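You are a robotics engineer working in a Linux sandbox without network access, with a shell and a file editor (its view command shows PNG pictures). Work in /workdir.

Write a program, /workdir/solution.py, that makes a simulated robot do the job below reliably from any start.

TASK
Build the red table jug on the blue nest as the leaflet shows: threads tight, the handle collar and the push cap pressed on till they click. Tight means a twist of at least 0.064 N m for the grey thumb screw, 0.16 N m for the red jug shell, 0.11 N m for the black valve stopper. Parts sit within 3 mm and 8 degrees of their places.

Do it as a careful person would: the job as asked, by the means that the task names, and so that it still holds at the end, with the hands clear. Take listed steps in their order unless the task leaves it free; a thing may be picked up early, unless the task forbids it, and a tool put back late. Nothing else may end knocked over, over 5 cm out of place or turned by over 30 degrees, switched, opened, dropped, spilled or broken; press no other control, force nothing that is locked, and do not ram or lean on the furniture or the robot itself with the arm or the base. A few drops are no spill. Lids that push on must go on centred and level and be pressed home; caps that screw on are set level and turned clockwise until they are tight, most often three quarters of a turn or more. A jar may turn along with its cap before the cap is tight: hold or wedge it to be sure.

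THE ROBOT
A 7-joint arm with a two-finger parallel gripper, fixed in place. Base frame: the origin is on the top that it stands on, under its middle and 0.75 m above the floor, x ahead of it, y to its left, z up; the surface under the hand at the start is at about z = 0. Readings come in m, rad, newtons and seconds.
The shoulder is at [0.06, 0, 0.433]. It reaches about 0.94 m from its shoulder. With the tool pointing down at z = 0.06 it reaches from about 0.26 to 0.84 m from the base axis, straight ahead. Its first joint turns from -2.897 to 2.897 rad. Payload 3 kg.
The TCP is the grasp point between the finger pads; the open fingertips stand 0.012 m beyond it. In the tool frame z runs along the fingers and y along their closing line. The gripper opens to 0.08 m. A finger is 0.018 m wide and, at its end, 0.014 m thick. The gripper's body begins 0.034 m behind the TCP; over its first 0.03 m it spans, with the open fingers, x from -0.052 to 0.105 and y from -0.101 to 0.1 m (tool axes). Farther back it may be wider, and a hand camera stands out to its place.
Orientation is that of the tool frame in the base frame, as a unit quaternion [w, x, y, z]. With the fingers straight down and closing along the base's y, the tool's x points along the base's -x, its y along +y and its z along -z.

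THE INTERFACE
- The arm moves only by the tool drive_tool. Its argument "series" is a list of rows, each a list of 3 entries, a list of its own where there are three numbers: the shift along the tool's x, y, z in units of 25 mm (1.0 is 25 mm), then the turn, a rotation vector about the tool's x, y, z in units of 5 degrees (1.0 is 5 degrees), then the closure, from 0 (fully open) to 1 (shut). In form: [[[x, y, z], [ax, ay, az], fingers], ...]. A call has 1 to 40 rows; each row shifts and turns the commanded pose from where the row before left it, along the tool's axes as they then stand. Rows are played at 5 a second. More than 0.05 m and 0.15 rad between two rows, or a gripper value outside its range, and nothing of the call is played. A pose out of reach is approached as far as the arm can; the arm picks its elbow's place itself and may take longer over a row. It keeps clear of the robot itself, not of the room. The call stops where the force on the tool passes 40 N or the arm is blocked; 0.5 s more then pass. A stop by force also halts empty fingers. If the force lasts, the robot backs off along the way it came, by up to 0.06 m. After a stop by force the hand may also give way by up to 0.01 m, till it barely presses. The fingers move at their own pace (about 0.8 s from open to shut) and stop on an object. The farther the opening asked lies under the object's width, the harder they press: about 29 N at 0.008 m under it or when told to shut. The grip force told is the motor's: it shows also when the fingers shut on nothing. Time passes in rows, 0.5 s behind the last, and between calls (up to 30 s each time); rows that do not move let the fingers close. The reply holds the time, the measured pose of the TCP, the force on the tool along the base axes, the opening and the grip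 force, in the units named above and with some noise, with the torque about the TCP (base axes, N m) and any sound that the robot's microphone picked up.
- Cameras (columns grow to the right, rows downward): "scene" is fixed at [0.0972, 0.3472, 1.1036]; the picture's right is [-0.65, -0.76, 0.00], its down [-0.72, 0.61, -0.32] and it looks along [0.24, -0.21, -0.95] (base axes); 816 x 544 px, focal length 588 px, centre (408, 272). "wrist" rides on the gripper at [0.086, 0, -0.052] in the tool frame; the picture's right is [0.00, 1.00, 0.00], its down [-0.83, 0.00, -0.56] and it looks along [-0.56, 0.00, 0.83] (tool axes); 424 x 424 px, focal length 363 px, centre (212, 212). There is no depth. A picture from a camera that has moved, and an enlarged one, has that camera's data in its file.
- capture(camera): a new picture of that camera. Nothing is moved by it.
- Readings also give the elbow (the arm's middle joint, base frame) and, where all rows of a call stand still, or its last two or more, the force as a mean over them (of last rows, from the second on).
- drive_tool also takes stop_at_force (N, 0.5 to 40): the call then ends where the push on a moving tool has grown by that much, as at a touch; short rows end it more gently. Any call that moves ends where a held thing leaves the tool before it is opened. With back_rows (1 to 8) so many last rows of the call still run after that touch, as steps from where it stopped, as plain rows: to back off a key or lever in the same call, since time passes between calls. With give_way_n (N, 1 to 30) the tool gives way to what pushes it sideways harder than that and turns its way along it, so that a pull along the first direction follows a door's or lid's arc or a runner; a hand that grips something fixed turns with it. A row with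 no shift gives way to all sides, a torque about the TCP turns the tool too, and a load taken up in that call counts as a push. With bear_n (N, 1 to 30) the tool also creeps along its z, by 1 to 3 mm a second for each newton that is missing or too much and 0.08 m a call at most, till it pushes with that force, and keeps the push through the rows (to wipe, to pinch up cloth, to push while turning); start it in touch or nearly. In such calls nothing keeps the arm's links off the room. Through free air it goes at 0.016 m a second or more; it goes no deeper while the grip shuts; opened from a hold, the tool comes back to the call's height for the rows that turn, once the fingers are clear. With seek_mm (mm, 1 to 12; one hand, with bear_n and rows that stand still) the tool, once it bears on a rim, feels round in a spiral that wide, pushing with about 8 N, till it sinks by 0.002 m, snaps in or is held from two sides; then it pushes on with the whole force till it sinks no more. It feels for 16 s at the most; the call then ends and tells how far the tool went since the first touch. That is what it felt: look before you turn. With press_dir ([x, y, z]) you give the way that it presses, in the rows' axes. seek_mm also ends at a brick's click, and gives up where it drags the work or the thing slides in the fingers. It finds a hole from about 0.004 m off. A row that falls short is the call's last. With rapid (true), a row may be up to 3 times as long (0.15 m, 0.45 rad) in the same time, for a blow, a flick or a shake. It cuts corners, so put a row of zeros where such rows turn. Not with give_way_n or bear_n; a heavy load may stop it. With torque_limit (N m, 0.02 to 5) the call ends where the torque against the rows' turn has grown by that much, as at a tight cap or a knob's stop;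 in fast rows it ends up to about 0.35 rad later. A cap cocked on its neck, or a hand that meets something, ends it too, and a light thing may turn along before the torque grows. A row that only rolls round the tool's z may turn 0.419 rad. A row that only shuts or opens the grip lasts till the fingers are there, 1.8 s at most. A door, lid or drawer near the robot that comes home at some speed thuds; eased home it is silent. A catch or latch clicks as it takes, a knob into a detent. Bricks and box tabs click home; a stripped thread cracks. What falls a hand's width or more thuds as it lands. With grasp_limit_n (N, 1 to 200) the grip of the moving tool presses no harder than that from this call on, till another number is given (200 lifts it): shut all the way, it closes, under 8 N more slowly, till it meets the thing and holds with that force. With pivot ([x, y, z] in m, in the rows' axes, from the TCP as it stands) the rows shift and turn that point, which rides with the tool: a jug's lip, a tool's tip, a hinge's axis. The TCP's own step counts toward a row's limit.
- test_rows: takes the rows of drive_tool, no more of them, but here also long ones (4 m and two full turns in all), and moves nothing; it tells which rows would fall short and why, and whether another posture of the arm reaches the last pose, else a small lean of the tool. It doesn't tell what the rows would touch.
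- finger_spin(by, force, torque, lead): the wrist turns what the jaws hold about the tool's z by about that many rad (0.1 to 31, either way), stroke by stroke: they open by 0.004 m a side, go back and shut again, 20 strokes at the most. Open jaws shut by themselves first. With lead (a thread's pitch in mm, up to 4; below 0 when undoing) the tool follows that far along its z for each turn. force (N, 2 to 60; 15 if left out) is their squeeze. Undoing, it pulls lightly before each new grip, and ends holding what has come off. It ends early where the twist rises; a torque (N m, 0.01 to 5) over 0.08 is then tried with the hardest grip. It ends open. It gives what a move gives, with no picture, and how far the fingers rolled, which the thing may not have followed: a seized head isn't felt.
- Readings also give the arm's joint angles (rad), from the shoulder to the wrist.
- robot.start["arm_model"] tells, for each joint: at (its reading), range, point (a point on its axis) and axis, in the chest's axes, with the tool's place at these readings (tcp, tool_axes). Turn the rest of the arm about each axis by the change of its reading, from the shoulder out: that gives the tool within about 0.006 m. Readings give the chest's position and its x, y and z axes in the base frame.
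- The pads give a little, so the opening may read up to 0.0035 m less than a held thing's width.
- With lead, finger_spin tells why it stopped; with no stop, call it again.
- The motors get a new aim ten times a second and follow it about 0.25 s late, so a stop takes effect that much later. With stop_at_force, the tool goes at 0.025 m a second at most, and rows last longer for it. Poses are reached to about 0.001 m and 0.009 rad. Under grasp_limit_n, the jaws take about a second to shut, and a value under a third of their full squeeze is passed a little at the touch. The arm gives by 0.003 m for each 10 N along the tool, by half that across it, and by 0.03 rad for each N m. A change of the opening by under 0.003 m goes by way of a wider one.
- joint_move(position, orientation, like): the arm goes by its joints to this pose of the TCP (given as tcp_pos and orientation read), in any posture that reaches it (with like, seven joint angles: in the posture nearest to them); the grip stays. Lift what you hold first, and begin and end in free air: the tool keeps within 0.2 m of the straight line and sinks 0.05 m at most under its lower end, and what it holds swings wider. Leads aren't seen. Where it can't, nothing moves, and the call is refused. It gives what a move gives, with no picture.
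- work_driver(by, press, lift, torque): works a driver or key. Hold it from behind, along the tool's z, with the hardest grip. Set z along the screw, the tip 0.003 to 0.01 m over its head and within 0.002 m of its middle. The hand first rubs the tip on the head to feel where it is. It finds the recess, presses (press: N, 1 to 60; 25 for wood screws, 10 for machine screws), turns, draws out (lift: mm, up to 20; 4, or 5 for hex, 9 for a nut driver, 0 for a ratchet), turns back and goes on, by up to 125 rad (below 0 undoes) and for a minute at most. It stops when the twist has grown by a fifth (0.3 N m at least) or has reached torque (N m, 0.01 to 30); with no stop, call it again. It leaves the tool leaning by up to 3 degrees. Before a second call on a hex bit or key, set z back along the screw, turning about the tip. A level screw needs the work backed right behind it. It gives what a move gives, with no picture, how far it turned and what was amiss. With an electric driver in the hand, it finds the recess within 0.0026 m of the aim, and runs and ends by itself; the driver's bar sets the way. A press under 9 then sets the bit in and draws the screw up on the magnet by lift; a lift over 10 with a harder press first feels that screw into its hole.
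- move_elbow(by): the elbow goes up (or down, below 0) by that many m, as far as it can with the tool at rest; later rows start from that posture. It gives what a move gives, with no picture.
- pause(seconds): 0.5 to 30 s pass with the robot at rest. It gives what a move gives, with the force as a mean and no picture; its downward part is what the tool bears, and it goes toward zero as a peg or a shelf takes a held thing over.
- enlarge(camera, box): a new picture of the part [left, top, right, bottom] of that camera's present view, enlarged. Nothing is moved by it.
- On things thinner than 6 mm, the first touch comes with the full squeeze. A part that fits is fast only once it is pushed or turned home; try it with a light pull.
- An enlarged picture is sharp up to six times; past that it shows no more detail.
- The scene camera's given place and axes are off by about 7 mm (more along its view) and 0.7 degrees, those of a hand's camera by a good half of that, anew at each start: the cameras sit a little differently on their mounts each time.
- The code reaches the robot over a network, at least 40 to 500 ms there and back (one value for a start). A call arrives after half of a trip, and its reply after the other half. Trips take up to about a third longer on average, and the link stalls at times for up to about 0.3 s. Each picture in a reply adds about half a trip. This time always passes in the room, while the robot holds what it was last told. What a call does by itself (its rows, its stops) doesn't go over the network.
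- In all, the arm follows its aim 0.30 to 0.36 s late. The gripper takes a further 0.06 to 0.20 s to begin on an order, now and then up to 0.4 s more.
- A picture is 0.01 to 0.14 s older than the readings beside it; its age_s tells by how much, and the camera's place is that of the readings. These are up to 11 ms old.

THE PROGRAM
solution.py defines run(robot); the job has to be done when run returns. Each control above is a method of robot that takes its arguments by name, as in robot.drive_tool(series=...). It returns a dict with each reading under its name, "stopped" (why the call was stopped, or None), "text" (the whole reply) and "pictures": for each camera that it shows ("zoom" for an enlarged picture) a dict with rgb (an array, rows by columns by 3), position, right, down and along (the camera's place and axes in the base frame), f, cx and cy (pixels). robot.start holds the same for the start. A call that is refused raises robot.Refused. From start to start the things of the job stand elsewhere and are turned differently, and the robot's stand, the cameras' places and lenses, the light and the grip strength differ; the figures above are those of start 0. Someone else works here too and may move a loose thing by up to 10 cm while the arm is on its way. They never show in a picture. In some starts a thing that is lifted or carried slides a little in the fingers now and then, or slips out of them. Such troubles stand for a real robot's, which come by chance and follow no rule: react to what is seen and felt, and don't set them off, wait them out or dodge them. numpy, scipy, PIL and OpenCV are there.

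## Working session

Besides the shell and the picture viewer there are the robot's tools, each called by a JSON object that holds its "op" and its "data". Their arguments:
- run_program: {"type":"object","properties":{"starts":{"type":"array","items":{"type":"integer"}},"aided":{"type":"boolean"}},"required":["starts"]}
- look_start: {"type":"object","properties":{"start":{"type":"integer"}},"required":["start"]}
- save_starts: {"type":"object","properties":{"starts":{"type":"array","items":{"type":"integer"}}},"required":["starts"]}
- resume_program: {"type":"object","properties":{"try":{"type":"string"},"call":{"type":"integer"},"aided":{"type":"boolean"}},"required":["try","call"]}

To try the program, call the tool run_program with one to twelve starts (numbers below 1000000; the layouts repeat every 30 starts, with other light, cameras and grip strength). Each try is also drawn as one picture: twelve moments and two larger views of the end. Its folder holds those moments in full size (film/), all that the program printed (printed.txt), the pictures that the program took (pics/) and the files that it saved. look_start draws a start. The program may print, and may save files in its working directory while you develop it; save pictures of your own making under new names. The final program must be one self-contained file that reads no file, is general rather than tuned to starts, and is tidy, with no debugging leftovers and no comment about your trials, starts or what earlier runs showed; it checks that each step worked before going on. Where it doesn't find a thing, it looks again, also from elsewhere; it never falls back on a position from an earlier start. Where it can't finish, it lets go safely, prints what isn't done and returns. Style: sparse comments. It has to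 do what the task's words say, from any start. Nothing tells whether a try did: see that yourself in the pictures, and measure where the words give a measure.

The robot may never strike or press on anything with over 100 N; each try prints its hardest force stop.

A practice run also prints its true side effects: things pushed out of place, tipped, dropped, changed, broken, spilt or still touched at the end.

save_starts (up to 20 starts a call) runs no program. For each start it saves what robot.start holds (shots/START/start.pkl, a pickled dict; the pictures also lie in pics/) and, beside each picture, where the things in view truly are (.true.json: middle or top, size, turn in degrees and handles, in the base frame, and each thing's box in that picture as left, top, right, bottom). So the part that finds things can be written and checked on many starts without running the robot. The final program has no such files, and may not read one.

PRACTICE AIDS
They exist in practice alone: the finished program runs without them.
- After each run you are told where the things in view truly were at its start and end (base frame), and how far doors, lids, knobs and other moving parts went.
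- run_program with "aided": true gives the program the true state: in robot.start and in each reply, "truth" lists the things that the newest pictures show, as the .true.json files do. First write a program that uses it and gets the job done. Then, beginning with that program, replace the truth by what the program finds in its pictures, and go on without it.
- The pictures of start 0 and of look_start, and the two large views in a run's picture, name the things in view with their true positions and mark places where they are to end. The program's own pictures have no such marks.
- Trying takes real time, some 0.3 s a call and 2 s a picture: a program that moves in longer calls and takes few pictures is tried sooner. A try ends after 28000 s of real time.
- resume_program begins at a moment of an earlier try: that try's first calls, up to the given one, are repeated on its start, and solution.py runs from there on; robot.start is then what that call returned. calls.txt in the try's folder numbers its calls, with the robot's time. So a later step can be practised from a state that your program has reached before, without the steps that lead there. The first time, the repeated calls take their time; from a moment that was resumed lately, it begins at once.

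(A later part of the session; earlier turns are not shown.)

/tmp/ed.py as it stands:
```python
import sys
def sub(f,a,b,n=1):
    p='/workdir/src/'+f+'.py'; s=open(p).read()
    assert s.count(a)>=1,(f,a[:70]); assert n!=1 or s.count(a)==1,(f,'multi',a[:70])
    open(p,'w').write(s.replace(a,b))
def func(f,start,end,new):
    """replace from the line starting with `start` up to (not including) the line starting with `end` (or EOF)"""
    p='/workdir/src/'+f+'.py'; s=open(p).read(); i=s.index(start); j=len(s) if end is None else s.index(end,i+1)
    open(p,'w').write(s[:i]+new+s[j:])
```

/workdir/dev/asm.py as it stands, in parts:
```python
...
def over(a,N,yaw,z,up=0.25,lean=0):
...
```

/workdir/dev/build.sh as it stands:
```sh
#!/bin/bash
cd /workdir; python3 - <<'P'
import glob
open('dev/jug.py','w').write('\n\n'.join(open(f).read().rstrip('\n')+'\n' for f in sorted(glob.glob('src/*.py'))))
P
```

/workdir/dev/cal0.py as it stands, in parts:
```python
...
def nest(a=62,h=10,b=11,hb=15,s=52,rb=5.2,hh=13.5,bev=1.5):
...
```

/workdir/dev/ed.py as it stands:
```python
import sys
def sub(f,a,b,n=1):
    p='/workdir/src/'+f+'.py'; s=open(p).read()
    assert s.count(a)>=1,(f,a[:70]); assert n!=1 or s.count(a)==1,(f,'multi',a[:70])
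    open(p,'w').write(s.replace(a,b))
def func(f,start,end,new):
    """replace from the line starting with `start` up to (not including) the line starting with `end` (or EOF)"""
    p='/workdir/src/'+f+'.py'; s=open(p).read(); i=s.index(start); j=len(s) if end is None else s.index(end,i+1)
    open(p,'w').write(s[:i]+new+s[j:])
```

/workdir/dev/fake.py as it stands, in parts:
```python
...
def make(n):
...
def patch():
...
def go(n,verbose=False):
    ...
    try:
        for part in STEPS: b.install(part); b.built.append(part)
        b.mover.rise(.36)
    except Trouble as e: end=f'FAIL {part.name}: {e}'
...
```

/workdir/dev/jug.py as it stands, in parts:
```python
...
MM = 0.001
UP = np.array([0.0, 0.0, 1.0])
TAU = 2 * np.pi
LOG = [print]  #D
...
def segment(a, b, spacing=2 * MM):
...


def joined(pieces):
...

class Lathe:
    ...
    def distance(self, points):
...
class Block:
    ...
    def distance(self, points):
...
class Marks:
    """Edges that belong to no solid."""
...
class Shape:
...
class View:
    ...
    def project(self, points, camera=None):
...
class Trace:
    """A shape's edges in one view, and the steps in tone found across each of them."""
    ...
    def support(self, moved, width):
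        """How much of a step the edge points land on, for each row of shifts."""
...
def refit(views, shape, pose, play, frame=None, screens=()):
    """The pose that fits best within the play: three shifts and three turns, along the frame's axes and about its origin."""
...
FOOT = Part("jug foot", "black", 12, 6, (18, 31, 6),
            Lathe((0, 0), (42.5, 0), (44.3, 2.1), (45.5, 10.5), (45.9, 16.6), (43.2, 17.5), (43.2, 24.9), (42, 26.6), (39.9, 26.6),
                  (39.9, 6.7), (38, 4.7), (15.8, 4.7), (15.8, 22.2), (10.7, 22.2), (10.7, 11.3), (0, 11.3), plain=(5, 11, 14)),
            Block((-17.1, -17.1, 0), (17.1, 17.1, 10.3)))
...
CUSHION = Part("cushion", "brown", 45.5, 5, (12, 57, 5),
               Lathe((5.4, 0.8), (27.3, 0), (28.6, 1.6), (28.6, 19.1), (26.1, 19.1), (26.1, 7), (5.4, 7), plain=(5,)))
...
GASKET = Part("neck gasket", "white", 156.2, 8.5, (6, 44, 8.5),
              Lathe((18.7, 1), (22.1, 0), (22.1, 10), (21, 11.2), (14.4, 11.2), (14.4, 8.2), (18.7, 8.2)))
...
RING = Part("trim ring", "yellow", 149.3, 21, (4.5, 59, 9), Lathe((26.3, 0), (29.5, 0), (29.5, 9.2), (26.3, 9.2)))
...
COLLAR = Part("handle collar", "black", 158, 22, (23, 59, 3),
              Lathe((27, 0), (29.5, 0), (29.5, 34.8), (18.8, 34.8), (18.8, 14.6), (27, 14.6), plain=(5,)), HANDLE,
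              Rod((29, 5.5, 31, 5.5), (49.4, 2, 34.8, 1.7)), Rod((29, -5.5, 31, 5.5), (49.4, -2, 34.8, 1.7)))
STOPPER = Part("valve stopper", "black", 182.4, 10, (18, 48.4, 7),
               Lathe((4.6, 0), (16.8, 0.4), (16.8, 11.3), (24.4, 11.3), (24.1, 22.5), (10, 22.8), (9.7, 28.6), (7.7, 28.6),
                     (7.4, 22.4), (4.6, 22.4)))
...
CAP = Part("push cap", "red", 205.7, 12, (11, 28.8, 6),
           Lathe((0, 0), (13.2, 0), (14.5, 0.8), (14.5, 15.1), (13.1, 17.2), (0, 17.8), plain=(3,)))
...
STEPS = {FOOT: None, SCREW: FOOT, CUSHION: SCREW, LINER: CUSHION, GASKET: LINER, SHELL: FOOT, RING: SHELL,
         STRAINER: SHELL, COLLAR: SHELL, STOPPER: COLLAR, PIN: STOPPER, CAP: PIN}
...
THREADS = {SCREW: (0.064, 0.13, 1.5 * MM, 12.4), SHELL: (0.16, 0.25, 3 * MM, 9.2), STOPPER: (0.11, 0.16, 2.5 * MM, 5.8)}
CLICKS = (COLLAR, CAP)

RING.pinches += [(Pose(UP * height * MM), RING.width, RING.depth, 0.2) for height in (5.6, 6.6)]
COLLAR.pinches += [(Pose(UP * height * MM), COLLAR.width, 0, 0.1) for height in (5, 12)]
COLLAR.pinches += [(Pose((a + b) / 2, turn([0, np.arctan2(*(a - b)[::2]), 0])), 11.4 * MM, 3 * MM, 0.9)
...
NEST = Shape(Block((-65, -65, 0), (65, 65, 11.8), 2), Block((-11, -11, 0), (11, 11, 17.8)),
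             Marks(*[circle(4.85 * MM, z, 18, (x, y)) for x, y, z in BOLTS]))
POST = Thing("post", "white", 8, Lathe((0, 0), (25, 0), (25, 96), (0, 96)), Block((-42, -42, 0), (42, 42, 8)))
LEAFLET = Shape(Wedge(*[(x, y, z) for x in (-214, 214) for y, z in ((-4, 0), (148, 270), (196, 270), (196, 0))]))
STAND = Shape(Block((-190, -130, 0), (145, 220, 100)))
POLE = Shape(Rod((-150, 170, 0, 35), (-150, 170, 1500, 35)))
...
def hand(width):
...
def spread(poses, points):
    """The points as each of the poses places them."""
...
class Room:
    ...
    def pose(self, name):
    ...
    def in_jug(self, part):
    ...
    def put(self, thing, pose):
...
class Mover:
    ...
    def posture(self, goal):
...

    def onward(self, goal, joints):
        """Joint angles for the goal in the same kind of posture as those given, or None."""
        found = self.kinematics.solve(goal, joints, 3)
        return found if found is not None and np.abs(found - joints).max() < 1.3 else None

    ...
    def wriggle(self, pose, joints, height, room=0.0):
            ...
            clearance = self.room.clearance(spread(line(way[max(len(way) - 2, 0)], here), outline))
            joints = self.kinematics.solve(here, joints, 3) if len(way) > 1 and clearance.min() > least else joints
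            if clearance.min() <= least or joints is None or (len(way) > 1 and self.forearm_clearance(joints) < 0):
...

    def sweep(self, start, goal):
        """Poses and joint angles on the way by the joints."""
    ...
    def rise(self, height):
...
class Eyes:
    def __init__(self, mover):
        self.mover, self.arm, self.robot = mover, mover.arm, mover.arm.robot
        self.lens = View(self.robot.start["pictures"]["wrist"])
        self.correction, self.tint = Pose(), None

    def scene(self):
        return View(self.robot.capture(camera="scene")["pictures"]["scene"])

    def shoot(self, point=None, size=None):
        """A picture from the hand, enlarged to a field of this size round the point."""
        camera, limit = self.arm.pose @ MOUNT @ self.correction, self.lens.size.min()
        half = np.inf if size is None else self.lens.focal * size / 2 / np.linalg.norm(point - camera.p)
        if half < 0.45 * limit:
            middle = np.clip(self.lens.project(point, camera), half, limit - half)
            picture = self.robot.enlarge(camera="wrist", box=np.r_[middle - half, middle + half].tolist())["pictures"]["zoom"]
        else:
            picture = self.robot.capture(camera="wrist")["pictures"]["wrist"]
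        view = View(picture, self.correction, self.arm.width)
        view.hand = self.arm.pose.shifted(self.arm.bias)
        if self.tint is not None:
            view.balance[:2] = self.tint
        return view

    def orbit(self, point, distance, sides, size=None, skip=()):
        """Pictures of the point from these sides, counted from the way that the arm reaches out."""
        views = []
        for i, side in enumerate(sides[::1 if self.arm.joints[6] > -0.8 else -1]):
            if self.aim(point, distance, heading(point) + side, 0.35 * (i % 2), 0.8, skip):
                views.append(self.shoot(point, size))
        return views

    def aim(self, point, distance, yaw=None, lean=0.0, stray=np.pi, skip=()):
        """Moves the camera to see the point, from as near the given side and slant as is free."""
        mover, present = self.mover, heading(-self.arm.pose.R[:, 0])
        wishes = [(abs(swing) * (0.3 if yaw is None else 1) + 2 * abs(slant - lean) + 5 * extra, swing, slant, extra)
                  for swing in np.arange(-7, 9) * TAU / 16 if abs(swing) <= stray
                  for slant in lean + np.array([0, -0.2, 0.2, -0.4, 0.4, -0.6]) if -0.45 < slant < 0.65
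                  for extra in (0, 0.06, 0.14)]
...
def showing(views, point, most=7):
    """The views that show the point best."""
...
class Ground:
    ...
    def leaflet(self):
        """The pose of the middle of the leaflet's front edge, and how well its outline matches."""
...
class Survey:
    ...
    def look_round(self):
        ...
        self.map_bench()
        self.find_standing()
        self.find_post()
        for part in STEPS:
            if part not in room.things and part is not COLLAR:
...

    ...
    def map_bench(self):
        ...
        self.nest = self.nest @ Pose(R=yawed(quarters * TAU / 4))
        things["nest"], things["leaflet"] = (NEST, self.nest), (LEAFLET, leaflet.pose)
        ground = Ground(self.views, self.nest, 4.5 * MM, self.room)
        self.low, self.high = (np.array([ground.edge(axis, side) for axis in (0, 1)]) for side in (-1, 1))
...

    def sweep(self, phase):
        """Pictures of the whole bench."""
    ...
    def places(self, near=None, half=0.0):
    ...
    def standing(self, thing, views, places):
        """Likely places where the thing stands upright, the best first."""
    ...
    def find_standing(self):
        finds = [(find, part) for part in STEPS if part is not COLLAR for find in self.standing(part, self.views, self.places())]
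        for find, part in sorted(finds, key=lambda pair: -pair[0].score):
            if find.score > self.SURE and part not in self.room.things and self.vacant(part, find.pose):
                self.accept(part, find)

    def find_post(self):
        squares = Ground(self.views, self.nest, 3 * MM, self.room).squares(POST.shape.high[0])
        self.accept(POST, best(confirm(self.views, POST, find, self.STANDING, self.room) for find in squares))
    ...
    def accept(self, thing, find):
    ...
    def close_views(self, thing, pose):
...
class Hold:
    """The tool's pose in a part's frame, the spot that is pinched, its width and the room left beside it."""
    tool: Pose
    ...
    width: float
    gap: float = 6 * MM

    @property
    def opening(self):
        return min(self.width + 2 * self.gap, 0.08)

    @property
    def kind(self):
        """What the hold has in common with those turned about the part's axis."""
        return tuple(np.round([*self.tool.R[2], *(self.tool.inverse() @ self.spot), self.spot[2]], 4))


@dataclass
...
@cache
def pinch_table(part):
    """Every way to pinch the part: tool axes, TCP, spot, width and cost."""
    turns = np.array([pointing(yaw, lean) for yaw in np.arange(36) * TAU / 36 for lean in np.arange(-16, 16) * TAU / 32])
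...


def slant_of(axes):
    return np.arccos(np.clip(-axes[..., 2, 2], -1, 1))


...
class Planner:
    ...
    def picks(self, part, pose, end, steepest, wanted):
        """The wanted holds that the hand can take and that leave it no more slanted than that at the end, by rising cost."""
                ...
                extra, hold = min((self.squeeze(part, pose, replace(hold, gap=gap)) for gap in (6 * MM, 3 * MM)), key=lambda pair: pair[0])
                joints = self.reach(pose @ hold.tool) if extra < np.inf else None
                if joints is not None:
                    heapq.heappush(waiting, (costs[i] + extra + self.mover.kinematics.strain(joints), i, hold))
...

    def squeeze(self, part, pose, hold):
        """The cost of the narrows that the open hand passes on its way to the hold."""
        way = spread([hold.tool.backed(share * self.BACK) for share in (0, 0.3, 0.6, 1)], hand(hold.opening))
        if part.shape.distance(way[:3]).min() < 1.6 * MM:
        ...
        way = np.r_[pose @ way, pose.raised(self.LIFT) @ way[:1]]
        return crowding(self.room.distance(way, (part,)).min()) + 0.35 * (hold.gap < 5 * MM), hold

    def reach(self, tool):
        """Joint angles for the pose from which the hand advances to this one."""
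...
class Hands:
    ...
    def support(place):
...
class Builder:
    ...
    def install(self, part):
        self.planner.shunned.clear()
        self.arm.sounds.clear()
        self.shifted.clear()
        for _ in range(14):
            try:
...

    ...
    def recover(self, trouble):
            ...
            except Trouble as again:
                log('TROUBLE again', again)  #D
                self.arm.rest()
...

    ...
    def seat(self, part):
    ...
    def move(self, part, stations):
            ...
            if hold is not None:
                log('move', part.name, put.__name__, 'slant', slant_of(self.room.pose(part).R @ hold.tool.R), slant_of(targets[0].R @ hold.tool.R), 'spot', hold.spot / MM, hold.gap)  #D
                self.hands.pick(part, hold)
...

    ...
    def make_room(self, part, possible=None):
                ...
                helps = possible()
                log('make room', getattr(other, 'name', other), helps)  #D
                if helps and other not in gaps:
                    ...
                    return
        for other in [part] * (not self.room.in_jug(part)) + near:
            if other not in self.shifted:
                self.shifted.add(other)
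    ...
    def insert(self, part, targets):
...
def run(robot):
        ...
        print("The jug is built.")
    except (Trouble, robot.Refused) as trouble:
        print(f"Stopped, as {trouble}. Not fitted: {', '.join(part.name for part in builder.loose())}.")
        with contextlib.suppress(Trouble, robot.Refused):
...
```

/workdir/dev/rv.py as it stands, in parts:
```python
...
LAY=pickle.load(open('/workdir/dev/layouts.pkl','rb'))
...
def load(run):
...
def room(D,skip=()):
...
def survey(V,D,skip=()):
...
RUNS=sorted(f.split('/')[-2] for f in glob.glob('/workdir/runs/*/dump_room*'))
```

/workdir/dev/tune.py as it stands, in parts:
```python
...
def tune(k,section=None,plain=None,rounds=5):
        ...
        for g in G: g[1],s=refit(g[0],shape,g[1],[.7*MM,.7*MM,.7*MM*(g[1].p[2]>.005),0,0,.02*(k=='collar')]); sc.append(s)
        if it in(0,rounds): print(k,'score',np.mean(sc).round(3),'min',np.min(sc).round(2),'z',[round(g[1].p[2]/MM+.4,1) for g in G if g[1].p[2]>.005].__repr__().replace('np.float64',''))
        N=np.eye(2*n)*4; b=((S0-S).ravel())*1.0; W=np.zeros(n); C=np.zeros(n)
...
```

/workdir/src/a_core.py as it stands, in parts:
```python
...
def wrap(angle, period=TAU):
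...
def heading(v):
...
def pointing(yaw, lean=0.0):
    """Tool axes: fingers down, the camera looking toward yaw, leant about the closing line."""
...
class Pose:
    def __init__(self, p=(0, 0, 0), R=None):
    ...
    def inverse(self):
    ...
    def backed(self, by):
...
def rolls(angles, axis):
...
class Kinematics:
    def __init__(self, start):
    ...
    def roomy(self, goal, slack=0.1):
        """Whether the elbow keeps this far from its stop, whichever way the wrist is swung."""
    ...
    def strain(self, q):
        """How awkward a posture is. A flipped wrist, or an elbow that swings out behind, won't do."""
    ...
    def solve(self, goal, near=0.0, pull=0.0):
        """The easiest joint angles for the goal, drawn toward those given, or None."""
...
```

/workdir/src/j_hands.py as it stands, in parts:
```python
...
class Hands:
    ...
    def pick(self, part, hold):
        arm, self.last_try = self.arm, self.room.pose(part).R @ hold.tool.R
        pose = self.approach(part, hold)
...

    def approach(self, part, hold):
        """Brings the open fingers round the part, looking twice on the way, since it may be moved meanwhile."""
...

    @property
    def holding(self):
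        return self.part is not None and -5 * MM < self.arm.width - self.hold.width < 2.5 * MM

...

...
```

View /workdir/view/m.png

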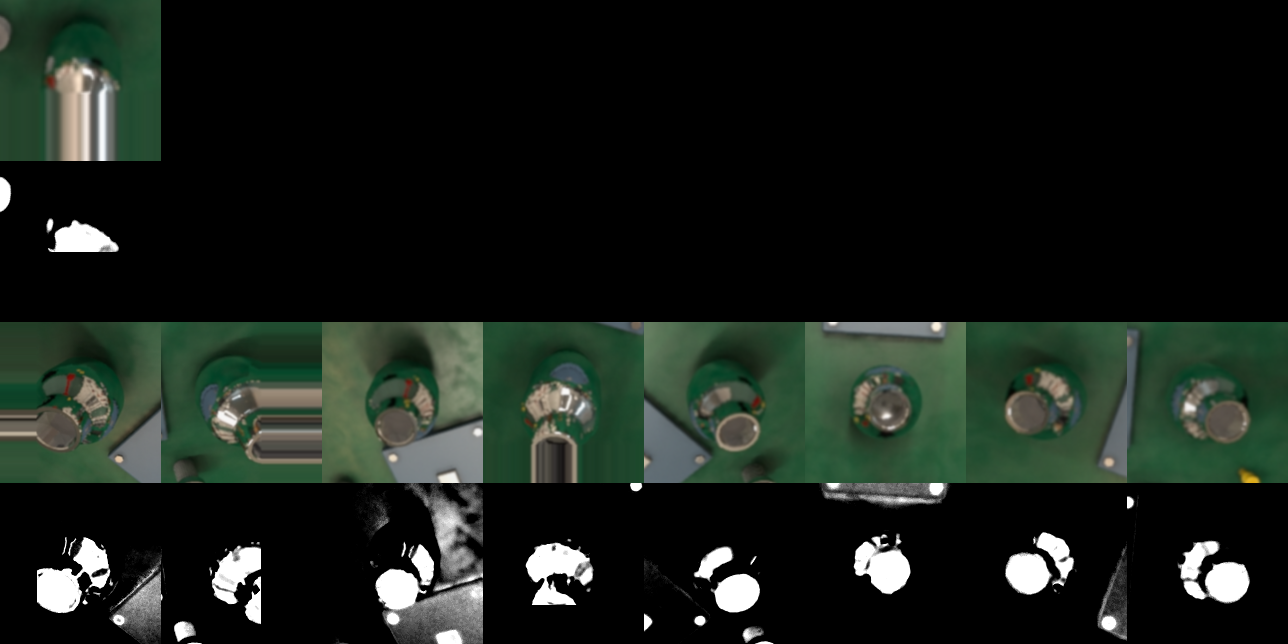

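```bash
cd /workdir; pkill -f dev/fake.py; python3 - <<'P'
import sys; sys.path.insert(0,'dev')
from ed import *
sub('h_survey','''        self.find_standing()
        self.find_post()
''','''        if not self.find_standing():
            room.floor = 0.28
            self.mover.rise(0.32)
            self.views += self.sweep(1)
            room.floor = 0.15
            self.find_standing()
        self.find_post()
''')
sub('h_survey','''        finds = [(find, part) for part in STEPS if part is not COLLAR for find in self.standing(part, self.views, self.places())]
''','''        """Finds the parts that stand upright on the mat; tells whether none is missing."""
        wanted = [part for part in STEPS if part is not COLLAR and part not in self.room.things]
        finds = [(find, part) for part in wanted for find in self.standing(part, self.views, self.places())]
''')
sub('h_survey','''                self.accept(part, find)

    def find_post''','''                self.accept(part, find)
        return all(part in self.room.things for part in wanted)

    def find_post''')
s=open('dev/fake.py').read()
s=s.replace("    try:\n        for part in STEPS:","""    try:
        b.mover.rise(.34); b.room.floor=.28; n0=b.survey.nest.p+.012*UP
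        c=[len(b.eyes.orbit(n0,.46,np.linspace(-1.8,3.4,7),skip=('nest',))),len(b.survey.sweep(0))]; b.room.floor=.15
        c+=[len(b.eyes.orbit(n0,.25,np.array((-1.2,.9,3.0)),skip=('nest',))),len(b.survey.close_views(COLLAR,b.room.pose(COLLAR)))]; b.room.floor=0; ev.append(str(c).replace(' ','')+f'{time.process_time()-t0:.0f}s'); part=FOOT
        for part in STEPS:""")
open('dev/fake.py','w').write(s)
P
bash dev/build.sh; python3 -c "import solution"
(python3 dev/fake.py 23 24 25 18 19 20 21 26 27 28 29 0 1 3 5 > /tmp/f1.txt 2>&1 &); (python3 dev/fake.py 7 8 12 14 15 10 13 16 17 2 4 6 9 11 22 > /tmp/f2.txt 2>&1 &); sleep 560; cat /tmp/f1.txt /tmp/f2.txt | cut -c1-260
```

```text
23 D r0.45 79s ok [7,14,3,4]3s stopper:inse0.6/0.6 
24 D r0.45 110s ok [7,14,3,4]4s collar:rest0.2/1.4 stopper:inse0.4/0.4 pin:park1.0/1.0 cap:inse0.4/0.4 
25 D r0.45 94s ok [7,14,3,4]3s collar:rest0.2/1.4 wr11/4 stopper:inse0.4/0.4 
18 D r0.45 142s ok [7,14,3,4]3s stopper:park0.8/0.8 ring:inse0.4/0.4 collar:rest0.0/1.6 pin:inse0.4/0.4 
19 D r0.45 42s ok [7,14,3,4]2s arc2.0/0.0 shell:inse0.4/0.4 collar:rest0.6/1.0 
20 D r0.49 51s ok [7,14,3,4]2s collar:rest0.2/1.4 cap:inse0.4/0.4 
7 D r0.41 72s ok [7,13,3,4]2s collar:park0.2/0.2 collar:rest0.2/1.4 pin:inse0.4/0.4 cap:park1.0/1.0 
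8 D r0.40 77s ok [7,13,3,4]5s collar:rest0.2/1.6 stopper:inse0.6/0.6 cap:inse0.4/0.4 ['unreachable [181.07 162.43 186.93]']
12 D r0.39 54s ok [7,12,3,4]3s strainer:inse0.6/0.6 collar:inse0.4/0.4 stopper:inse0.6/0.6 ['unreachable [ 275.18 -146.47  180.55]', 'unreachable [ 269.95 -128.38  167.06]']
14 D r0.47 91s ok [7,14,3,4]2s cushion:inse0.4/0.4 
15 D r0.42 81s ok [7,13,3,4]1s collar:rest0.4/1.4 pin:inse0.4/0.4 cap:inse0.4/0.4 ['unreachable [ 437.71 -260.9   276.24]']
10 D r0.41 75s ok [7,13,3,4]1s collar:rest0.3/1.4 pin:inse0.4/0.4 wr1/6 ['unreachable [412.21 -78.14 187.  ]', 'unreachable [412.21 -78.14 157.  ]']
```

```bash
cd /workdir; python3 - <<'P'
import sys; sys.path.insert(0,'dev')
from ed import *
sub('e_plan','def onward(self, goal, joints):','def onward(self, goal, joints, most=1.3):')
sub('e_plan','.max() < 1.3 else None','.max() < most else None')
sub('e_plan','joints = self.kinematics.solve(here, joints, 3) if len(way)','joints = self.onward(here, joints, 0.45) if len(way)')
sub('k_build','''    except (Trouble, robot.Refused) as trouble:
        print(f"Stopped, as''','''    except (Trouble, robot.Refused, ValueError, IndexError, KeyError, cv2.error) as trouble:
        if not isinstance(trouble, (Trouble, robot.Refused)): raise  #D
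        print(f"Stopped, as''')
P
sleep 575; cat /tmp/f1.txt /tmp/f2.txt | wc -l
```

```text
29
```

```bash
sleep 300; (tail -n +7 /tmp/f1.txt; tail -n +7 /tmp/f2.txt) | cut -c1-260; pgrep -af fake.py | wc -l
```

```text
21 D r0.42 77s ok [7,13,3,4]1s foot:inse0.4/0.4 ring:inse0.6/0.6 collar:rest0.2/1.4 pin:inse0.4/0.4 
26 D r0.45 70s ok [7,14,3,4]1s collar:park0.5/1.0 shell:park0.0/0.0 cushion:inse0.4/0.4 collar:rest0.2/1.4 
27 D r0.51 88s ok [7,14,3,4]2s liner:inse0.6/0.6 collar:rest0.2/1.6 wr6/1 ['unreachable [508.7  195.08 162.  ]', 'unreachable [519.9  198.32 162.  ]']
28 D r0.36 61s ok [7,13,3,4]2s ring:park0.6/0.6 arc1.5/0.2 collar:inse0.4/0.4 stopper:inse0.4/0.4 arc1.6/0.2 ['unreachable [334.42 126.2  183.21]', 'unreachable [334.42 126.2  220.  ]']
29 D r0.50 73s FAIL push cap: relocate push cap [7,14,3,4]1s liner:inse0.4/0.4 shell:inse0.4/0.4 !the push cap may lie otherwise 
0 D r0.45 70s ok [7,14,3,4]1s ring:inse0.4/0.4 pin:inse0.4/0.4 
1 D r0.45 52s ok [7,14,3,4]2s ring:inse0.4/0.4 collar:rest0.2/1.4 stopper:inse0.4/0.4 pin:inse0.4/0.4 
3 D r0.40 52s ok [7,13,3,4]2s collar:park0.5/0.6 collar:rest0.2/1.4 ['unreachable [277.41 215.31 162.17]', 'unreachable [277.41 215.31 123.83]']
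5 D r0.34 85s ok [7,13,3,4]1s arc1.9/0.2 ring:park0.6/0.6 liner:inse0.4/0.4 gasket:inse0.4/0.4 shell:inse0.4/0.4 arc1.8/0.4 ring:inse0.4/0.4 strainer:inse0.6/0.6 collar:park1.2/0.7 collar:rest0.2/1.4 collar:inse0.4/0.4 stopper:inse0.4/0.4 arc1.8/0.4 pin:inse0.
13 D r0.51 116s ok [7,14,3,4]2s collar:rest0.8/1.0 pin:inse0.6/0.6 cap:inse0.4/0.4 
16 D r0.47 51s ok [7,14,3,4]2s collar:rest0.2/1.4 wr8/1 ['unreachable [391.29 -53.34 197.  ]', 'unreachable [391.29 -53.34 222.  ]']
17 D r0.51 109s ok [7,14,3,4]1s arc1.3/0.0 liner:inse0.4/0.4 collar:park0.6/1.0 collar:rest0.2/1.4 
2 D r0.47 57s ok [7,14,3,4]1s 
4 D r0.42 85s ok [7,13,3,4]1s ring:inse0.4/0.4 strainer:inse0.4/0.4 collar:rest0.2/1.4 pin:inse0.4/0.4 
6 D r0.36 73s ok [7,13,3,4]2s arc2.2/0.2 ring:inse0.6/0.6 collar:rest0.2/1.6 
9 D r0.51 49s ok [7,14,3,4]1s arc1.8/0.0 cushion:inse0.4/0.4 collar:park1.2/0.6 collar:rest0.2/1.4 cap:inse0.4/0.4 
11 D r0.40 40s ok [7,13,3,4]1s ring:inse0.4/0.4 stopper:inse0.4/0.4 
22 D r0.54 57s ok [7,14,3,4]1s arc2.0/0.0 shell:inse0.6/0.6 collar:inse0.2/0.5 
0
```

```bash
cd /workdir; bash dev/build.sh; cat > /tmp/v.py <<'P'
import sys; sys.path.insert(0,"/workdir/dev")
from rv import *
V,D,L=load('026_start89'); r=room(D); c=np.array(L['cap']['centre']); lf=r.pose('leaflet'); N=D['nest']
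print('cap bench',N.inverse()@c*1000,'in leaflet frame',lf.inverse()@c*1000,'leaflet yaw',np.degrees(heading(lf.R[:,0])),L.get('leaflet'))
print({getattr(k,'name',k):round(1000*float(sh.distance(p.inverse()@c[None])[0])) for k,(sh,p) in r.things.items() if sh.distance(p.inverse()@c[None])[0]<.2})
ims=[]
C=np.array([(x,y,z) for x in (-214,214) for y,z in ((-4,0),(148,270),(196,270),(196,0))])*MM
for v in showing(V,c,3):
    im=cv2.resize(v.rgb[...,::-1].copy(),None,fx=1,fy=1); px=v.project(lf@C)
    for s in (0,4): cv2.polylines(im,[np.rint(px[s:s+4]).astype(np.int32)],True,(255,0,255),1)
    ims.append(im)
cv2.imwrite('/workdir/view/m.png',np.hstack(ims))
P
python3 /tmp/v.py
```

```text
cap bench [223.   359.71   9.  ] in leaflet frame [256.68 137.04   9.  ] leaflet yaw -133.5718692005399 None
{'walls': 76, 'leaflet': 43, 'push cap': -9, 'post': 141, 'handle collar': 177, 'clutter': 196}
```

View /workdir/view/m.png

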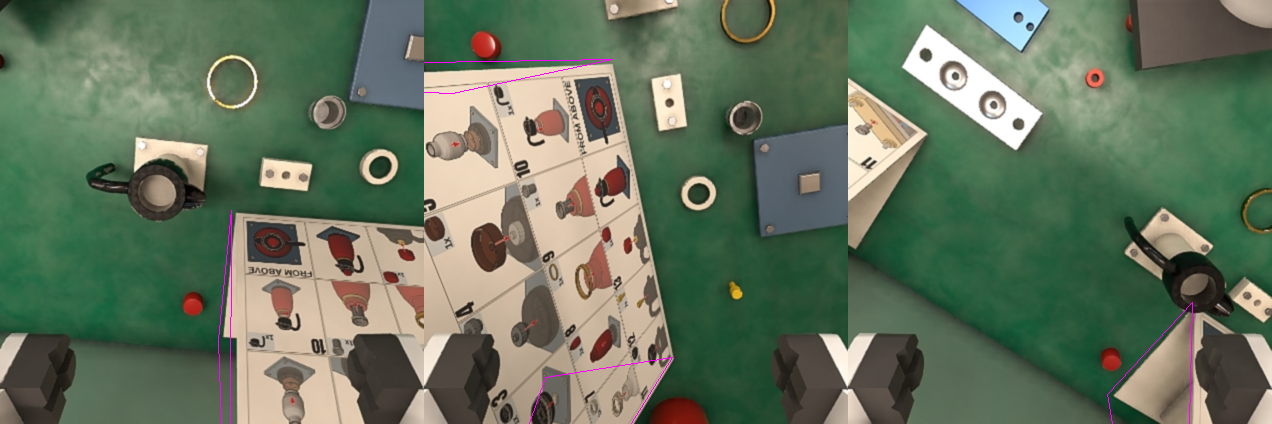

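```bash
cd /workdir; python3 - <<'P'
import sys; sys.path.insert(0,'dev')
from ed import *
sub('d_parts','CLICKS = (COLLAR, CAP)\n','CLICKS = (COLLAR, CAP)\n# Parts that slide on the mat without tipping over.\nSQUAT = (CUSHION, GASKET, RING, STOPPER, CAP)\n')
sub('i_grasp','''    """The tool's pose in a part's frame, the spot that is pinched, its width and the room left beside it."""''','''    """The tool's pose in a part's frame, the spot that is pinched, its width, the room left beside it,
    and how far the closing fingers sweep the part along to their middle."""''')
sub('i_grasp','''    gap: float = 6 * MM

    @property
    def opening(self):
        return min(self.width + 2 * self.gap, 0.08)
''','''    gap: float = 6 * MM
    sweep: float = 0.0

    @property
    def opening(self):
        return min(self.width + 2 * (self.gap + abs(self.sweep)), 0.08)

    @property
    def stance(self):
        """The tool's pose before the fingers close."""
        return self.tool @ Pose([0, self.sweep, 0])
''')
sub('i_grasp','''                joints = self.reach(pose @ hold.tool) if extra < np.inf else None
''','''                if extra > 1.2 and part in SQUAT and pose.p[2] == 0 and pose.tilt < 0.01:
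                    sweep = 0.04 - hold.width / 2 - 4 * MM
                    extra, hold = min([(extra, hold)] + [self.squeeze(part, pose, replace(hold, gap=4 * MM, sweep=share * sweep))
                                                         for share in (-1, 1)], key=lambda pair: pair[0])
                joints = self.reach(pose @ hold.stance) if extra < np.inf else None
''')
sub('i_grasp','way = spread([hold.tool.backed(share','way = spread([hold.stance.backed(share')
sub('i_grasp','+ 0.35 * (hold.gap < 5 * MM), hold','+ 0.35 * (hold.gap < 5 * MM) + 0.8 * (hold.sweep != 0), hold')
s=open('src/j_hands.py').read(); i=s.index('    def approach'); j=s.index('    @property\n    def holding')
s=s[:i]+s[i:j].replace('hold.tool','hold.stance')+s[j:]; open('src/j_hands.py','w').write(s)
sub('k_build',"'spot', hold.spot / MM, hold.gap)","'spot', hold.spot / MM, hold.gap / MM, hold.sweep / MM)")
P
bash dev/build.sh; cat > /tmp/t.py <<'P'
import sys; sys.path.insert(0,'/workdir/dev')
import fake; from fake import *
patch(); b=make(29)
for p in list(STEPS)[:-1]: b.room.put(p,b.seat(p)); b.built.append(p)
pose=b.room.pose(CAP); t=time.time()
for k,(c,h) in enumerate(b.planner.picks(CAP,pose,pose,1.15,lambda h:True)):
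    print(round(c,2),slant_of(h.tool.R).round(2),h.sweep,h.gap,b.room.distance(pose@h.stance@hand(h.opening),(CAP,)).min()*1000)
    if k>5: break
print(time.time()-t)
jug.LOG[0]=lambda *a: a[0] in('move','TROUBLE','make room','wriggle','TROUBLE again') and print(*map(fmt,a))
b.install(CAP); print('done')
P
python3 /tmp/t.py 2>&1 | tail -20
```

```text
3.53 0.39 0.021599999999999998 0.004 1.6366334711880315
19.399254083633423
move push cap insert slant 0.39 0.39 spot [ 0.  0. 11.] 4.00 21.60
done
```

```bash
cd /workdir; cat >> /tmp/t.py <<'P'
P
cat > /tmp/t3.py <<'P'
import sys; sys.path.insert(0,'/workdir/dev')
import fake; from fake import *
patch(); b=make(29)
for p in list(STEPS)[:-1]: b.room.put(p,b.seat(p)); b.built.append(p)
pose=b.room.pose(CAP); N=b.survey.nest; out=[]; H=hand(.08)
for yaw in np.radians(np.arange(0,360,4)):
  for lean in np.arange(-1.1,1.1,.08):
    R=N.R@pointing(yaw,lean)
    for aside,beyond,z in ((0,.006,.011),(.005,.009,.011),(-.005,.009,.011),(.005,.009,.014),(-.005,.009,.014)):
      for sw in (-.0216,.0216):
        T=Pose(pose.p+UP*z-R@[aside,-sw,beyond],R); P=T@b.planner.extremes
        if P[:,2].min()<.001 or b.room.distance(P,(CAP,)).min()<0: continue
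        P=T@H; out.append((b.room.distance(P,(CAP,)).min()*1000,np.degrees(yaw),lean,aside,z,sw,*[1000*b.room.things[k][0].distance(b.room.pose(k).inverse()@P).min() for k in('leaflet','walls')],b.mover.posture(T) is not None))
for o in sorted(out)[::-1][:12]: print(np.array(o)*[1,1,1,1e3,1e3,1e3,1,1,1])
P
python3 /tmp/t3.py
```

```text
[  6.54 344.     0.9    5.    14.   -21.6   13.59   6.54   0.  ]
[  5.91 344.     0.98  -5.    14.   -21.6    8.87   5.91   0.  ]
[  5.91 344.     0.98  -5.    11.   -21.6    8.87   5.91   0.  ]
[  4.83 344.     0.9   -5.    14.   -21.6    7.66   4.83   0.  ]
[  4.83 344.     0.9   -5.    11.   -21.6    7.66   4.83   0.  ]
[  4.43 344.     0.82   5.    14.   -21.6    4.43   5.59   0.  ]
[  4.38 160.    -0.54  -5.    14.    21.6    8.31   4.38   1.  ]
[  4.38 160.    -0.54  -5.    11.    21.6    8.31   4.38   1.  ]
[  3.64 340.     0.9    5.    14.   -21.6    9.17   9.99   1.  ]
[  3.55 340.     0.98  -5.    14.   -21.6    4.1    9.2    1.  ]
[  3.55 340.     0.98  -5.    11.   -21.6    4.1    9.2    0.  ]
[  3.44 348.     0.9    5.    14.   -21.6   15.65   3.44   0.  ]
```

```bash
cd /workdir; python3 - <<'P'
import sys; sys.path.insert(0,'dev')
from ed import *
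func('i_grasp','@cache\ndef pinch_table','def slant_of','''@cache
def pinch_table(part, fineness):
    """Every way to pinch the part: tool axes, TCP, spot, width, cost and sweep."""
    leans = rolls(np.arange(32 * fineness) * TAU / (32 * fineness), 1)
    turns = np.vstack([pointing(yaw) @ leans for yaw in np.arange(36 * fineness) * TAU / (36 * fineness)])
    rows = []
    for frame, width, depth, cost in part.pinches:
        for aside, beyond, extra in ((0, depth, 0), (5 * MM, 9 * MM, 0.25), (-5 * MM, 9 * MM, 0.25), (0, 8.9 * MM, 0.15)):
            for side in (0, -1, 1) if part in SQUAT else (0,):
                axes, each = frame.R @ turns, np.ones(len(turns))
                rows.append((axes, frame.p - axes @ [aside, 0, beyond], np.outer(each, frame.p), each * width,
                             each * (cost + extra + 1.2 * abs(side)), each * side * (0.04 - width / 2 - 4 * MM)))
    return joined(rows)


''')
func('i_grasp','    def __init__(self, mover):','    def squeeze(self','''    def __init__(self, mover):
        self.mover, self.room = mover, mover.room
        self.shunned, self.fineness = [], 1
        self.extremes = hand(0.06)[spatial.ConvexHull(hand(0.06)).vertices]

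    def candidates(self, part, pose, end, steepest):
        """Holds that keep the palm clear and leave the hand no more slanted than that at the end, by rising cost."""
        axes, points, spots, widths, costs, sweeps = pinch_table(part, self.fineness)
        turns = pose.R @ axes
        slants, last, stances = slant_of(turns), slant_of(end.R @ axes), pose @ points + sweeps[:, None] * turns[..., 1]
        costs = costs + 0.6 * slants + 0.8 * last + 1.5 * np.abs(turns[:, 2, 1])
        for failed in self.shunned:
            costs += np.interp((turns * failed).sum((1, 2)), (2.3, 2.9), (0, 1.2))
        usable = np.flatnonzero((slants < 1.35) & (last < steepest) & ((sweeps == 0) | (pose.p[2] == 0 and pose.tilt < 0.01)))
        usable = usable[stances[usable, 2] + (turns[usable, 2] @ self.extremes.T).min(1) > self.room.floor + MM]
        corners = self.extremes[self.extremes[:, 2] < -0.036]
        for batch in np.array_split(usable[np.argsort(costs[usable])], len(usable) // 300 + 1) if len(usable) else ():
            clearance = self.room.distance(stances[batch, None] + corners @ turns[batch].transpose(0, 2, 1), (part,), 2 * MM)
            for i in batch[clearance.min(1) > 1.5 * MM]:
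                yield costs[i], Hold(Pose(points[i], axes[i]), spots[i], widths[i], 4 * MM, sweeps[i])

    def picks(self, part, pose, end, steepest, wanted):
        """The wanted holds that the hand can take, by rising cost."""
        waiting = []
        for i, (cost, hold) in zip(range(2000), self.candidates(part, pose, end, steepest)):
            while waiting and waiting[0][0] <= cost + 0.1:
                yield heapq.heappop(waiting)[::2]
            if wanted(hold) and self.mover.kinematics.roomy(pose @ hold.stance):
                holds = [hold] if hold.sweep else [replace(hold, gap=gap) for gap in (6 * MM, 3 * MM)]
                extra, hold = min((self.squeeze(part, pose, hold) for hold in holds), key=lambda pair: pair[0])
                joints = self.reach(pose @ hold.stance) if extra < np.inf else None
                if joints is not None:
                    heapq.heappush(waiting, (cost + extra + self.mover.kinematics.strain(joints), i, hold))
        while waiting:
            yield heapq.heappop(waiting)[::2]

''')
sub('i_grasp','+ 0.35 * (hold.gap < 5 * MM) + 0.8 * (hold.sweep != 0), hold','+ 0.35 * (hold.gap < 4 * MM), hold')
sub('k_build','''        self.planner.shunned.clear()
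''','''        self.planner.shunned, self.planner.fineness = [], 1
''')
sub('k_build','''        for other in [part] * (not self.room.in_jug(part)) + near:
''','''        if self.planner.fineness == 1:
            self.planner.fineness = 2
            return
        for other in [part] * (not self.room.in_jug(part)) + near:
''')
sub('k_build','for _ in range(14):','for _ in range(16):')
P
bash dev/build.sh; sed -i 's/^pose=b.room.pose(CAP); t=time.time()/pose=b.room.pose(CAP); t=time.time(); b.planner.fineness=2/' /tmp/t.py; python3 /tmp/t.py 2>&1 | tail -20; python3 - <<'P'
import sys; sys.path.insert(0,'/workdir/dev')
from rv import *
E=[]
for f in glob.glob('/workdir/runs/*/dump_room*'):
    L=LAY[int(f.split('start')[1].split('/')[0])%30]; D=pickle.load(open(f,'rb'))
    if 'leaflet' in L: p=D['things']['leaflet'][1]; E.append([*(p.inverse()@np.array(L['leaflet']['centre']))[:2]*1000,np.degrees(wrap(heading(p.R[:,0])-np.radians(L['leaflet']['yaw'])))]); s=L['leaflet']['size']
E=np.array(E); print(E.mean(0),E.std(0),E.min(0),E.max(0),s)
P
```

```text
2.94 0.49 0.021599999999999998 0.004 3.564740955660173
3.48 0.49 0.021599999999999998 0.004 1.9505159492385349
3.58 0.39 0.021599999999999998 0.004 1.636633471188087
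0.525322437286377
move push cap insert slant 0.39 0.39 spot [ 0.  0. 11.] 4.00 21.60
done
[ 1.57 93.1   0.56] [3.2  2.49 0.67] [-3.01 89.08 -1.05] [ 8.42 98.67  1.52] [0.42, 0.193, 0.265]
```

```bash
cd /workdir; grep -n -A22 '^class Wedge' src/b_shapes.py; grep -n -A14 '^class Marks' src/b_shapes.py; grep -n -A7 '^def ' src/b_shapes.py | head -50; grep -n -A16 '^class Shape' src/b_shapes.py
```

```text
107:class Wedge:
108-    """The convex body spanned by its corners."""
109-
110-    def __init__(self, *corners):
111-        corners = np.array(corners) * MM
112-        self.planes = spatial.ConvexHull(corners).equations
113-        self.low, self.high = corners.min(0), corners.max(0)
114-
115-    def distance(self, points):
116-        return (points @ self.planes[:, :3].T + self.planes[:, 3]).max(-1)
117-
118-
119-class Heap:
120-    """The cells of a plan that are taken, up to a height."""
121-
122-    def __init__(self, taken, cell, height):
123-        self.cell, self.field = cell, (ndimage.distance_transform_edt(~taken) - 0.5) * cell
124-        self.high = np.array([len(taken) // 2 * cell] * 2 + [height])
125-        self.low = self.high * [-1, -1, 0]
126-
127-    def distance(self, points):
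128-        cells = np.clip(np.rint((points - self.low) / self.cell), 0, len(self.field) - 1).astype(int)
129-        return np.maximum(self.field[cells[..., 0], cells[..., 1]], points[..., 2] - self.high[2])
132:class Marks:
133-    """Edges that belong to no solid."""
134-
135-    def __init__(self, *pieces):
136-        self.pieces = joined(pieces)
137-        self.low, self.high = self.pieces[0].min(0), self.pieces[0].max(0)
138-
139-    def distance(self, points):
140-        return np.full(points.shape[:-1], np.inf)
141-
142-    def edges(self, eye):
143-        return self.pieces
144-
145-
146-class Shape:
3:def circle(radius, height, count=48, centre=(0, 0)):
4-    angles = (np.arange(count) + 0.5) * TAU / count
5-    return radius * spoke(angles) + [*centre, height], spoke(angles + np.pi / 2)
6-
7-
8:def segment(a, b, spacing=2 * MM):
9-    count = int(np.clip(np.linalg.norm(b - a) / spacing, 1, 24))
10-    shares = (np.arange(count)[:, None] + 0.5) / count
11-    return a + shares * (b - a), np.tile(unit(b - a), (count, 1))
12-
13-
14:def joined(pieces):
15-    pieces = list(pieces) or [(np.zeros((0, 3)), np.zeros((0, 3)))]
16-    return tuple(np.concatenate(column) for column in zip(*pieces))
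17-
18-
19-class Lathe:
20-    """A turned body, from its (radius, height) section listed anticlockwise."""
21-    CELL, BORDER = 0.25 * MM, 10 * MM
146:class Shape:
147-    def __init__(self, *solids):
148-        self.solids = solids
149-        self.low, self.high = np.min([s.low for s in solids], 0), np.max([s.high for s in solids], 0)
150-        self.middle, self.span = (self.low + self.high) / 2, np.linalg.norm(self.high - self.low) / 2
151-        self.round = abs(self.middle[0]) < MM
152-
153-    @cached_property
154-    def surface(self):
155-        """Points all over the surface, and their normals."""
156-        points = np.random.default_rng(0).uniform(self.low - 3 * MM, self.high + 3 * MM, (20000, 3))
157-        step = 0.5 * MM * np.eye(3)
158-        points = points[np.argsort(np.abs(self.distance(points)))[:4000]]
159-        for _ in range(3):
160-            slope = unit(self.distance(points[:, None] + step) - self.distance(points[:, None] - step))
161-            points -= slope * self.distance(points)[:, None]
162-        keep = np.abs(self.distance(points)) < 0.3 * MM
```

```bash
cd /workdir; python3 - <<'P'
import sys; sys.path.insert(0,'dev')
from ed import *
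sub('d_parts','STAND = Shape(','''SHEET = Shape(Marks(*[segment(a, b) for a, b in itertools.pairwise(
    np.array([(-210, 152, 263), (-210, 0, 0), (210, 0, 0), (210, 152, 263), (-210, 152, 263)]) * MM)]))
STAND = Shape(''')
P
bash dev/build.sh; cat > /tmp/t4.py <<'P'
import sys; sys.path.insert(0,'/workdir/dev')
from rv import *
E=[]
for run in RUNS:
    V,D,L=load(run)
    if 'leaflet' not in L: continue
    p,s=refit(V,SHEET,D['things']['leaflet'][1],[10*MM,8*MM,0,0,0,.03])
    E.append([*(p.inverse()@np.array(L['leaflet']['centre']))[:2]*1000,np.degrees(wrap(heading(p.R[:,0])-np.radians(L['leaflet']['yaw']))),s])
E=np.array(E); print(E.mean(0),E.std(0),E.min(0),E.max(0))
P
python3 /tmp/t4.py
```

```text
[ 3.07 93.94  0.06  0.54] [4.45 0.72 0.23 0.03] [-8.84 92.66 -0.38  0.5 ] [11.01 95.68  0.52  0.62]
```

```bash
cd /workdir; cat > /tmp/t4.py <<'P'
import sys; sys.path.insert(0,'/workdir/dev')
from rv import *
S=[]
for run in RUNS[:16]:
    V,D,L=load(run)
    if 'leaflet' not in L: continue
    p,s=refit(V,SHEET,D['things']['leaflet'][1],[10*MM,8*MM,0,0,0,.03]); x=(p.inverse()@np.array(L['leaflet']['centre']))[0]; S.append((V,p@Pose([x,0,0])))
def sc(a,b):
    sh=Shape(Marks(segment(np.array(a)*MM,np.array(b)*MM))); T=[Trace(v,sh,p,MM) for V,p in S for v in V]
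    return sum(t.support(np.zeros(len(t.points)),.3*MM) for t in T)/sum(len(t.points) for t in T)
for side in (-1,1): print(side,[(w,round(sc((side*w,0,0),(side*w,152,263)),2)) for w in range(194,218,2)])
for y in (144,148,152,156): print(y,[(z,round(sc((-200,y,z),(200,y,z)),2)) for z in range(251,272,3)])
P
python3 /tmp/t4.py | sed 's/np.float64//g'
```

```text
-1 [(194, (0.18)), (196, (0.22)), (198, (0.25)), (200, (0.4)), (202, (0.46)), (204, (0.31)), (206, (0.16)), (208, (0.11)), (210, (0.25)), (212, (0.44)), (214, (0.36)), (216, (0.3))]
1 [(194, (0.18)), (196, (0.26)), (198, (0.37)), (200, (0.41)), (202, (0.36)), (204, (0.16)), (206, (0.11)), (208, (0.16)), (210, (0.29)), (212, (0.41)), (214, (0.28)), (216, (0.21))]
144 [(251, (nan)), (254, (nan)), (257, (nan)), (260, (nan)), (263, (nan)), (266, (nan)), (269, (nan))]
148 [(251, (nan)), (254, (nan)), (257, (nan)), (260, (nan)), (263, (nan)), (266, (nan)), (269, (nan))]
152 [(251, (nan)), (254, (nan)), (257, (nan)), (260, (nan)), (263, (nan)), (266, (nan)), (269, (nan))]
156 [(251, (nan)), (254, (nan)), (257, (nan)), (260, (nan)), (263, (nan)), (266, (nan)), (269, (nan))]/tmp/t4.py:10: RuntimeWarning: invalid value encountered in scalar divide
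  return sum(t.support(np.zeros(len(t.points)),.3*MM) for t in T)/sum(len(t.points) for t in T)
```

```bash
cd /workdir; python3 - <<'P'
import sys; sys.path.insert(0,'dev')
from ed import *
func('d_parts','SHEET = Shape(','STAND = Shape(','''# The leaflet's front edge, its sides and the frame printed along them.
SHEET = Shape(Marks(segment(*np.array([(-210, 0, 0), (210, 0, 0)]) * MM),
                    *[segment(*np.array([(x, 0, 0), (x, 152, 263)]) * MM) for x in (-212, -201, 201, 212)]))
''')
P
bash dev/build.sh; cat > /tmp/t4.py <<'P'
import sys; sys.path.insert(0,'/workdir/dev')
from rv import *
E=[]
for run in RUNS:
    V,D,L=load(run)
    if 'leaflet' not in L: continue
    p,s=refit(V,SHEET,D['things']['leaflet'][1],[10*MM,8*MM,0,0,0,.03])
    E.append([*(p.inverse()@np.array(L['leaflet']['centre']))[:2]*1000,np.degrees(wrap(heading(p.R[:,0])-np.radians(L['leaflet']['yaw']))),s])
E=np.array(E); print(E.mean(0),E.std(0),E.min(0),E.max(0)); print(E[:,0].round(1))
P
python3 /tmp/t4.py
```

```text
[ 0.08 93.96  0.08  0.54] [0.98 0.76 0.26 0.03] [-1.34 92.63 -0.34  0.5 ] [ 2.57 95.72  0.73  0.61]
[-0.1 -0.7 -0.   1.4 -0.6 -0.2  0.1  2.6  1.6 -1.3 -0.3  0.  -1.1 -0.6  1.7 -0.8  0.4 -0.1 -0.1 -0.5  0.1 -1.1  1.5]
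```

```bash
cd /workdir; python3 - <<'P'
import sys; sys.path.insert(0,'dev')
from ed import *
sub('h_survey','''        things["nest"], things["leaflet"] = (NEST, self.nest), (LEAFLET, leaflet.pose)
''','''        things["nest"] = NEST, self.nest
        things["leaflet"] = LEAFLET, refit(self.views, SHEET, leaflet.pose, [10 * MM, 8 * MM, 0, 0, 0, 0.03])[0]
''')
sub('d_parts','for x in (-214, 214)','for x in (-213, 213)')
P
bash dev/build.sh; cat > solution.py <<'P'
import sys; sys.path.insert(0,'/workdir/dev')
import spy, jug
def run(robot): spy.go(robot,jug)
P
python3 -c "import solution"
(python3 dev/fake.py 29 18 5 28 0 13 > /tmp/f1.txt 2>&1 &); python3 dev/fake.py 17 7 8 26 10 12 > /tmp/f2.txt 2>&1; sleep 20; cat /tmp/f1.txt /tmp/f2.txt | cut -c1-250
```

```text
29 D r0.50 58s ok [7,14,3,4]2s liner:inse0.4/0.4 shell:inse0.4/0.4 cap:inse0.4/0.4 ['unreachable [ 437.65 -151.48  231.45]']
18 D r0.45 123s ok [7,14,3,4]2s stopper:park0.6/0.6 ring:inse0.4/0.4 collar:rest0.0/1.6 pin:inse0.4/0.4 
5 D r0.34 81s ok [7,13,3,4]2s arc1.9/0.2 ring:park0.6/0.6 liner:inse0.4/0.4 gasket:inse0.4/0.4 shell:inse0.4/0.4 arc1.8/0.4 ring:inse0.4/0.4 strainer:inse0.6/0.6 collar:park1.2/0.7 collar:rest0.2/1.4 collar:inse0.4/0.4 stopper:inse0.4/0.4 arc1.8/0.4 
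28 D r0.36 38s ok [7,13,3,4]2s ring:park0.8/0.8 arc1.5/0.2 collar:inse0.4/0.4 stopper:inse0.4/0.4 arc1.6/0.2 
17 D r0.51 83s ok [7,14,3,4]2s arc1.3/0.0 liner:inse0.4/0.4 collar:park0.6/1.0 collar:rest0.2/1.4 wr9/1 
7 D r0.41 58s ok [7,13,3,4]1s collar:park0.2/0.2 collar:rest0.2/1.4 pin:inse0.4/0.4 cap:inse0.6/0.6 
8 D r0.40 44s ok [7,13,3,4]5s collar:rest0.2/1.6 stopper:inse0.6/0.6 cap:inse0.4/0.4 ['unreachable [181.07 162.43 186.93]']
26 D r0.45 53s ok [7,14,3,4]2s collar:park0.5/1.0 shell:park0.0/0.0 cushion:inse0.4/0.4 collar:rest0.2/1.4 
10 D r0.41 55s ok [7,13,3,4]1s collar:rest0.3/1.4 pin:inse0.4/0.4 wr1/15 wr11/2 
12 D r0.39 25s ok [7,12,3,4]2s strainer:inse0.6/0.6 collar:inse0.4/0.4 stopper:inse0.6/0.6 ['unreachable [ 275.18 -146.47  180.55]', 'unreachable [ 269.95 -128.38  167.06]']
```

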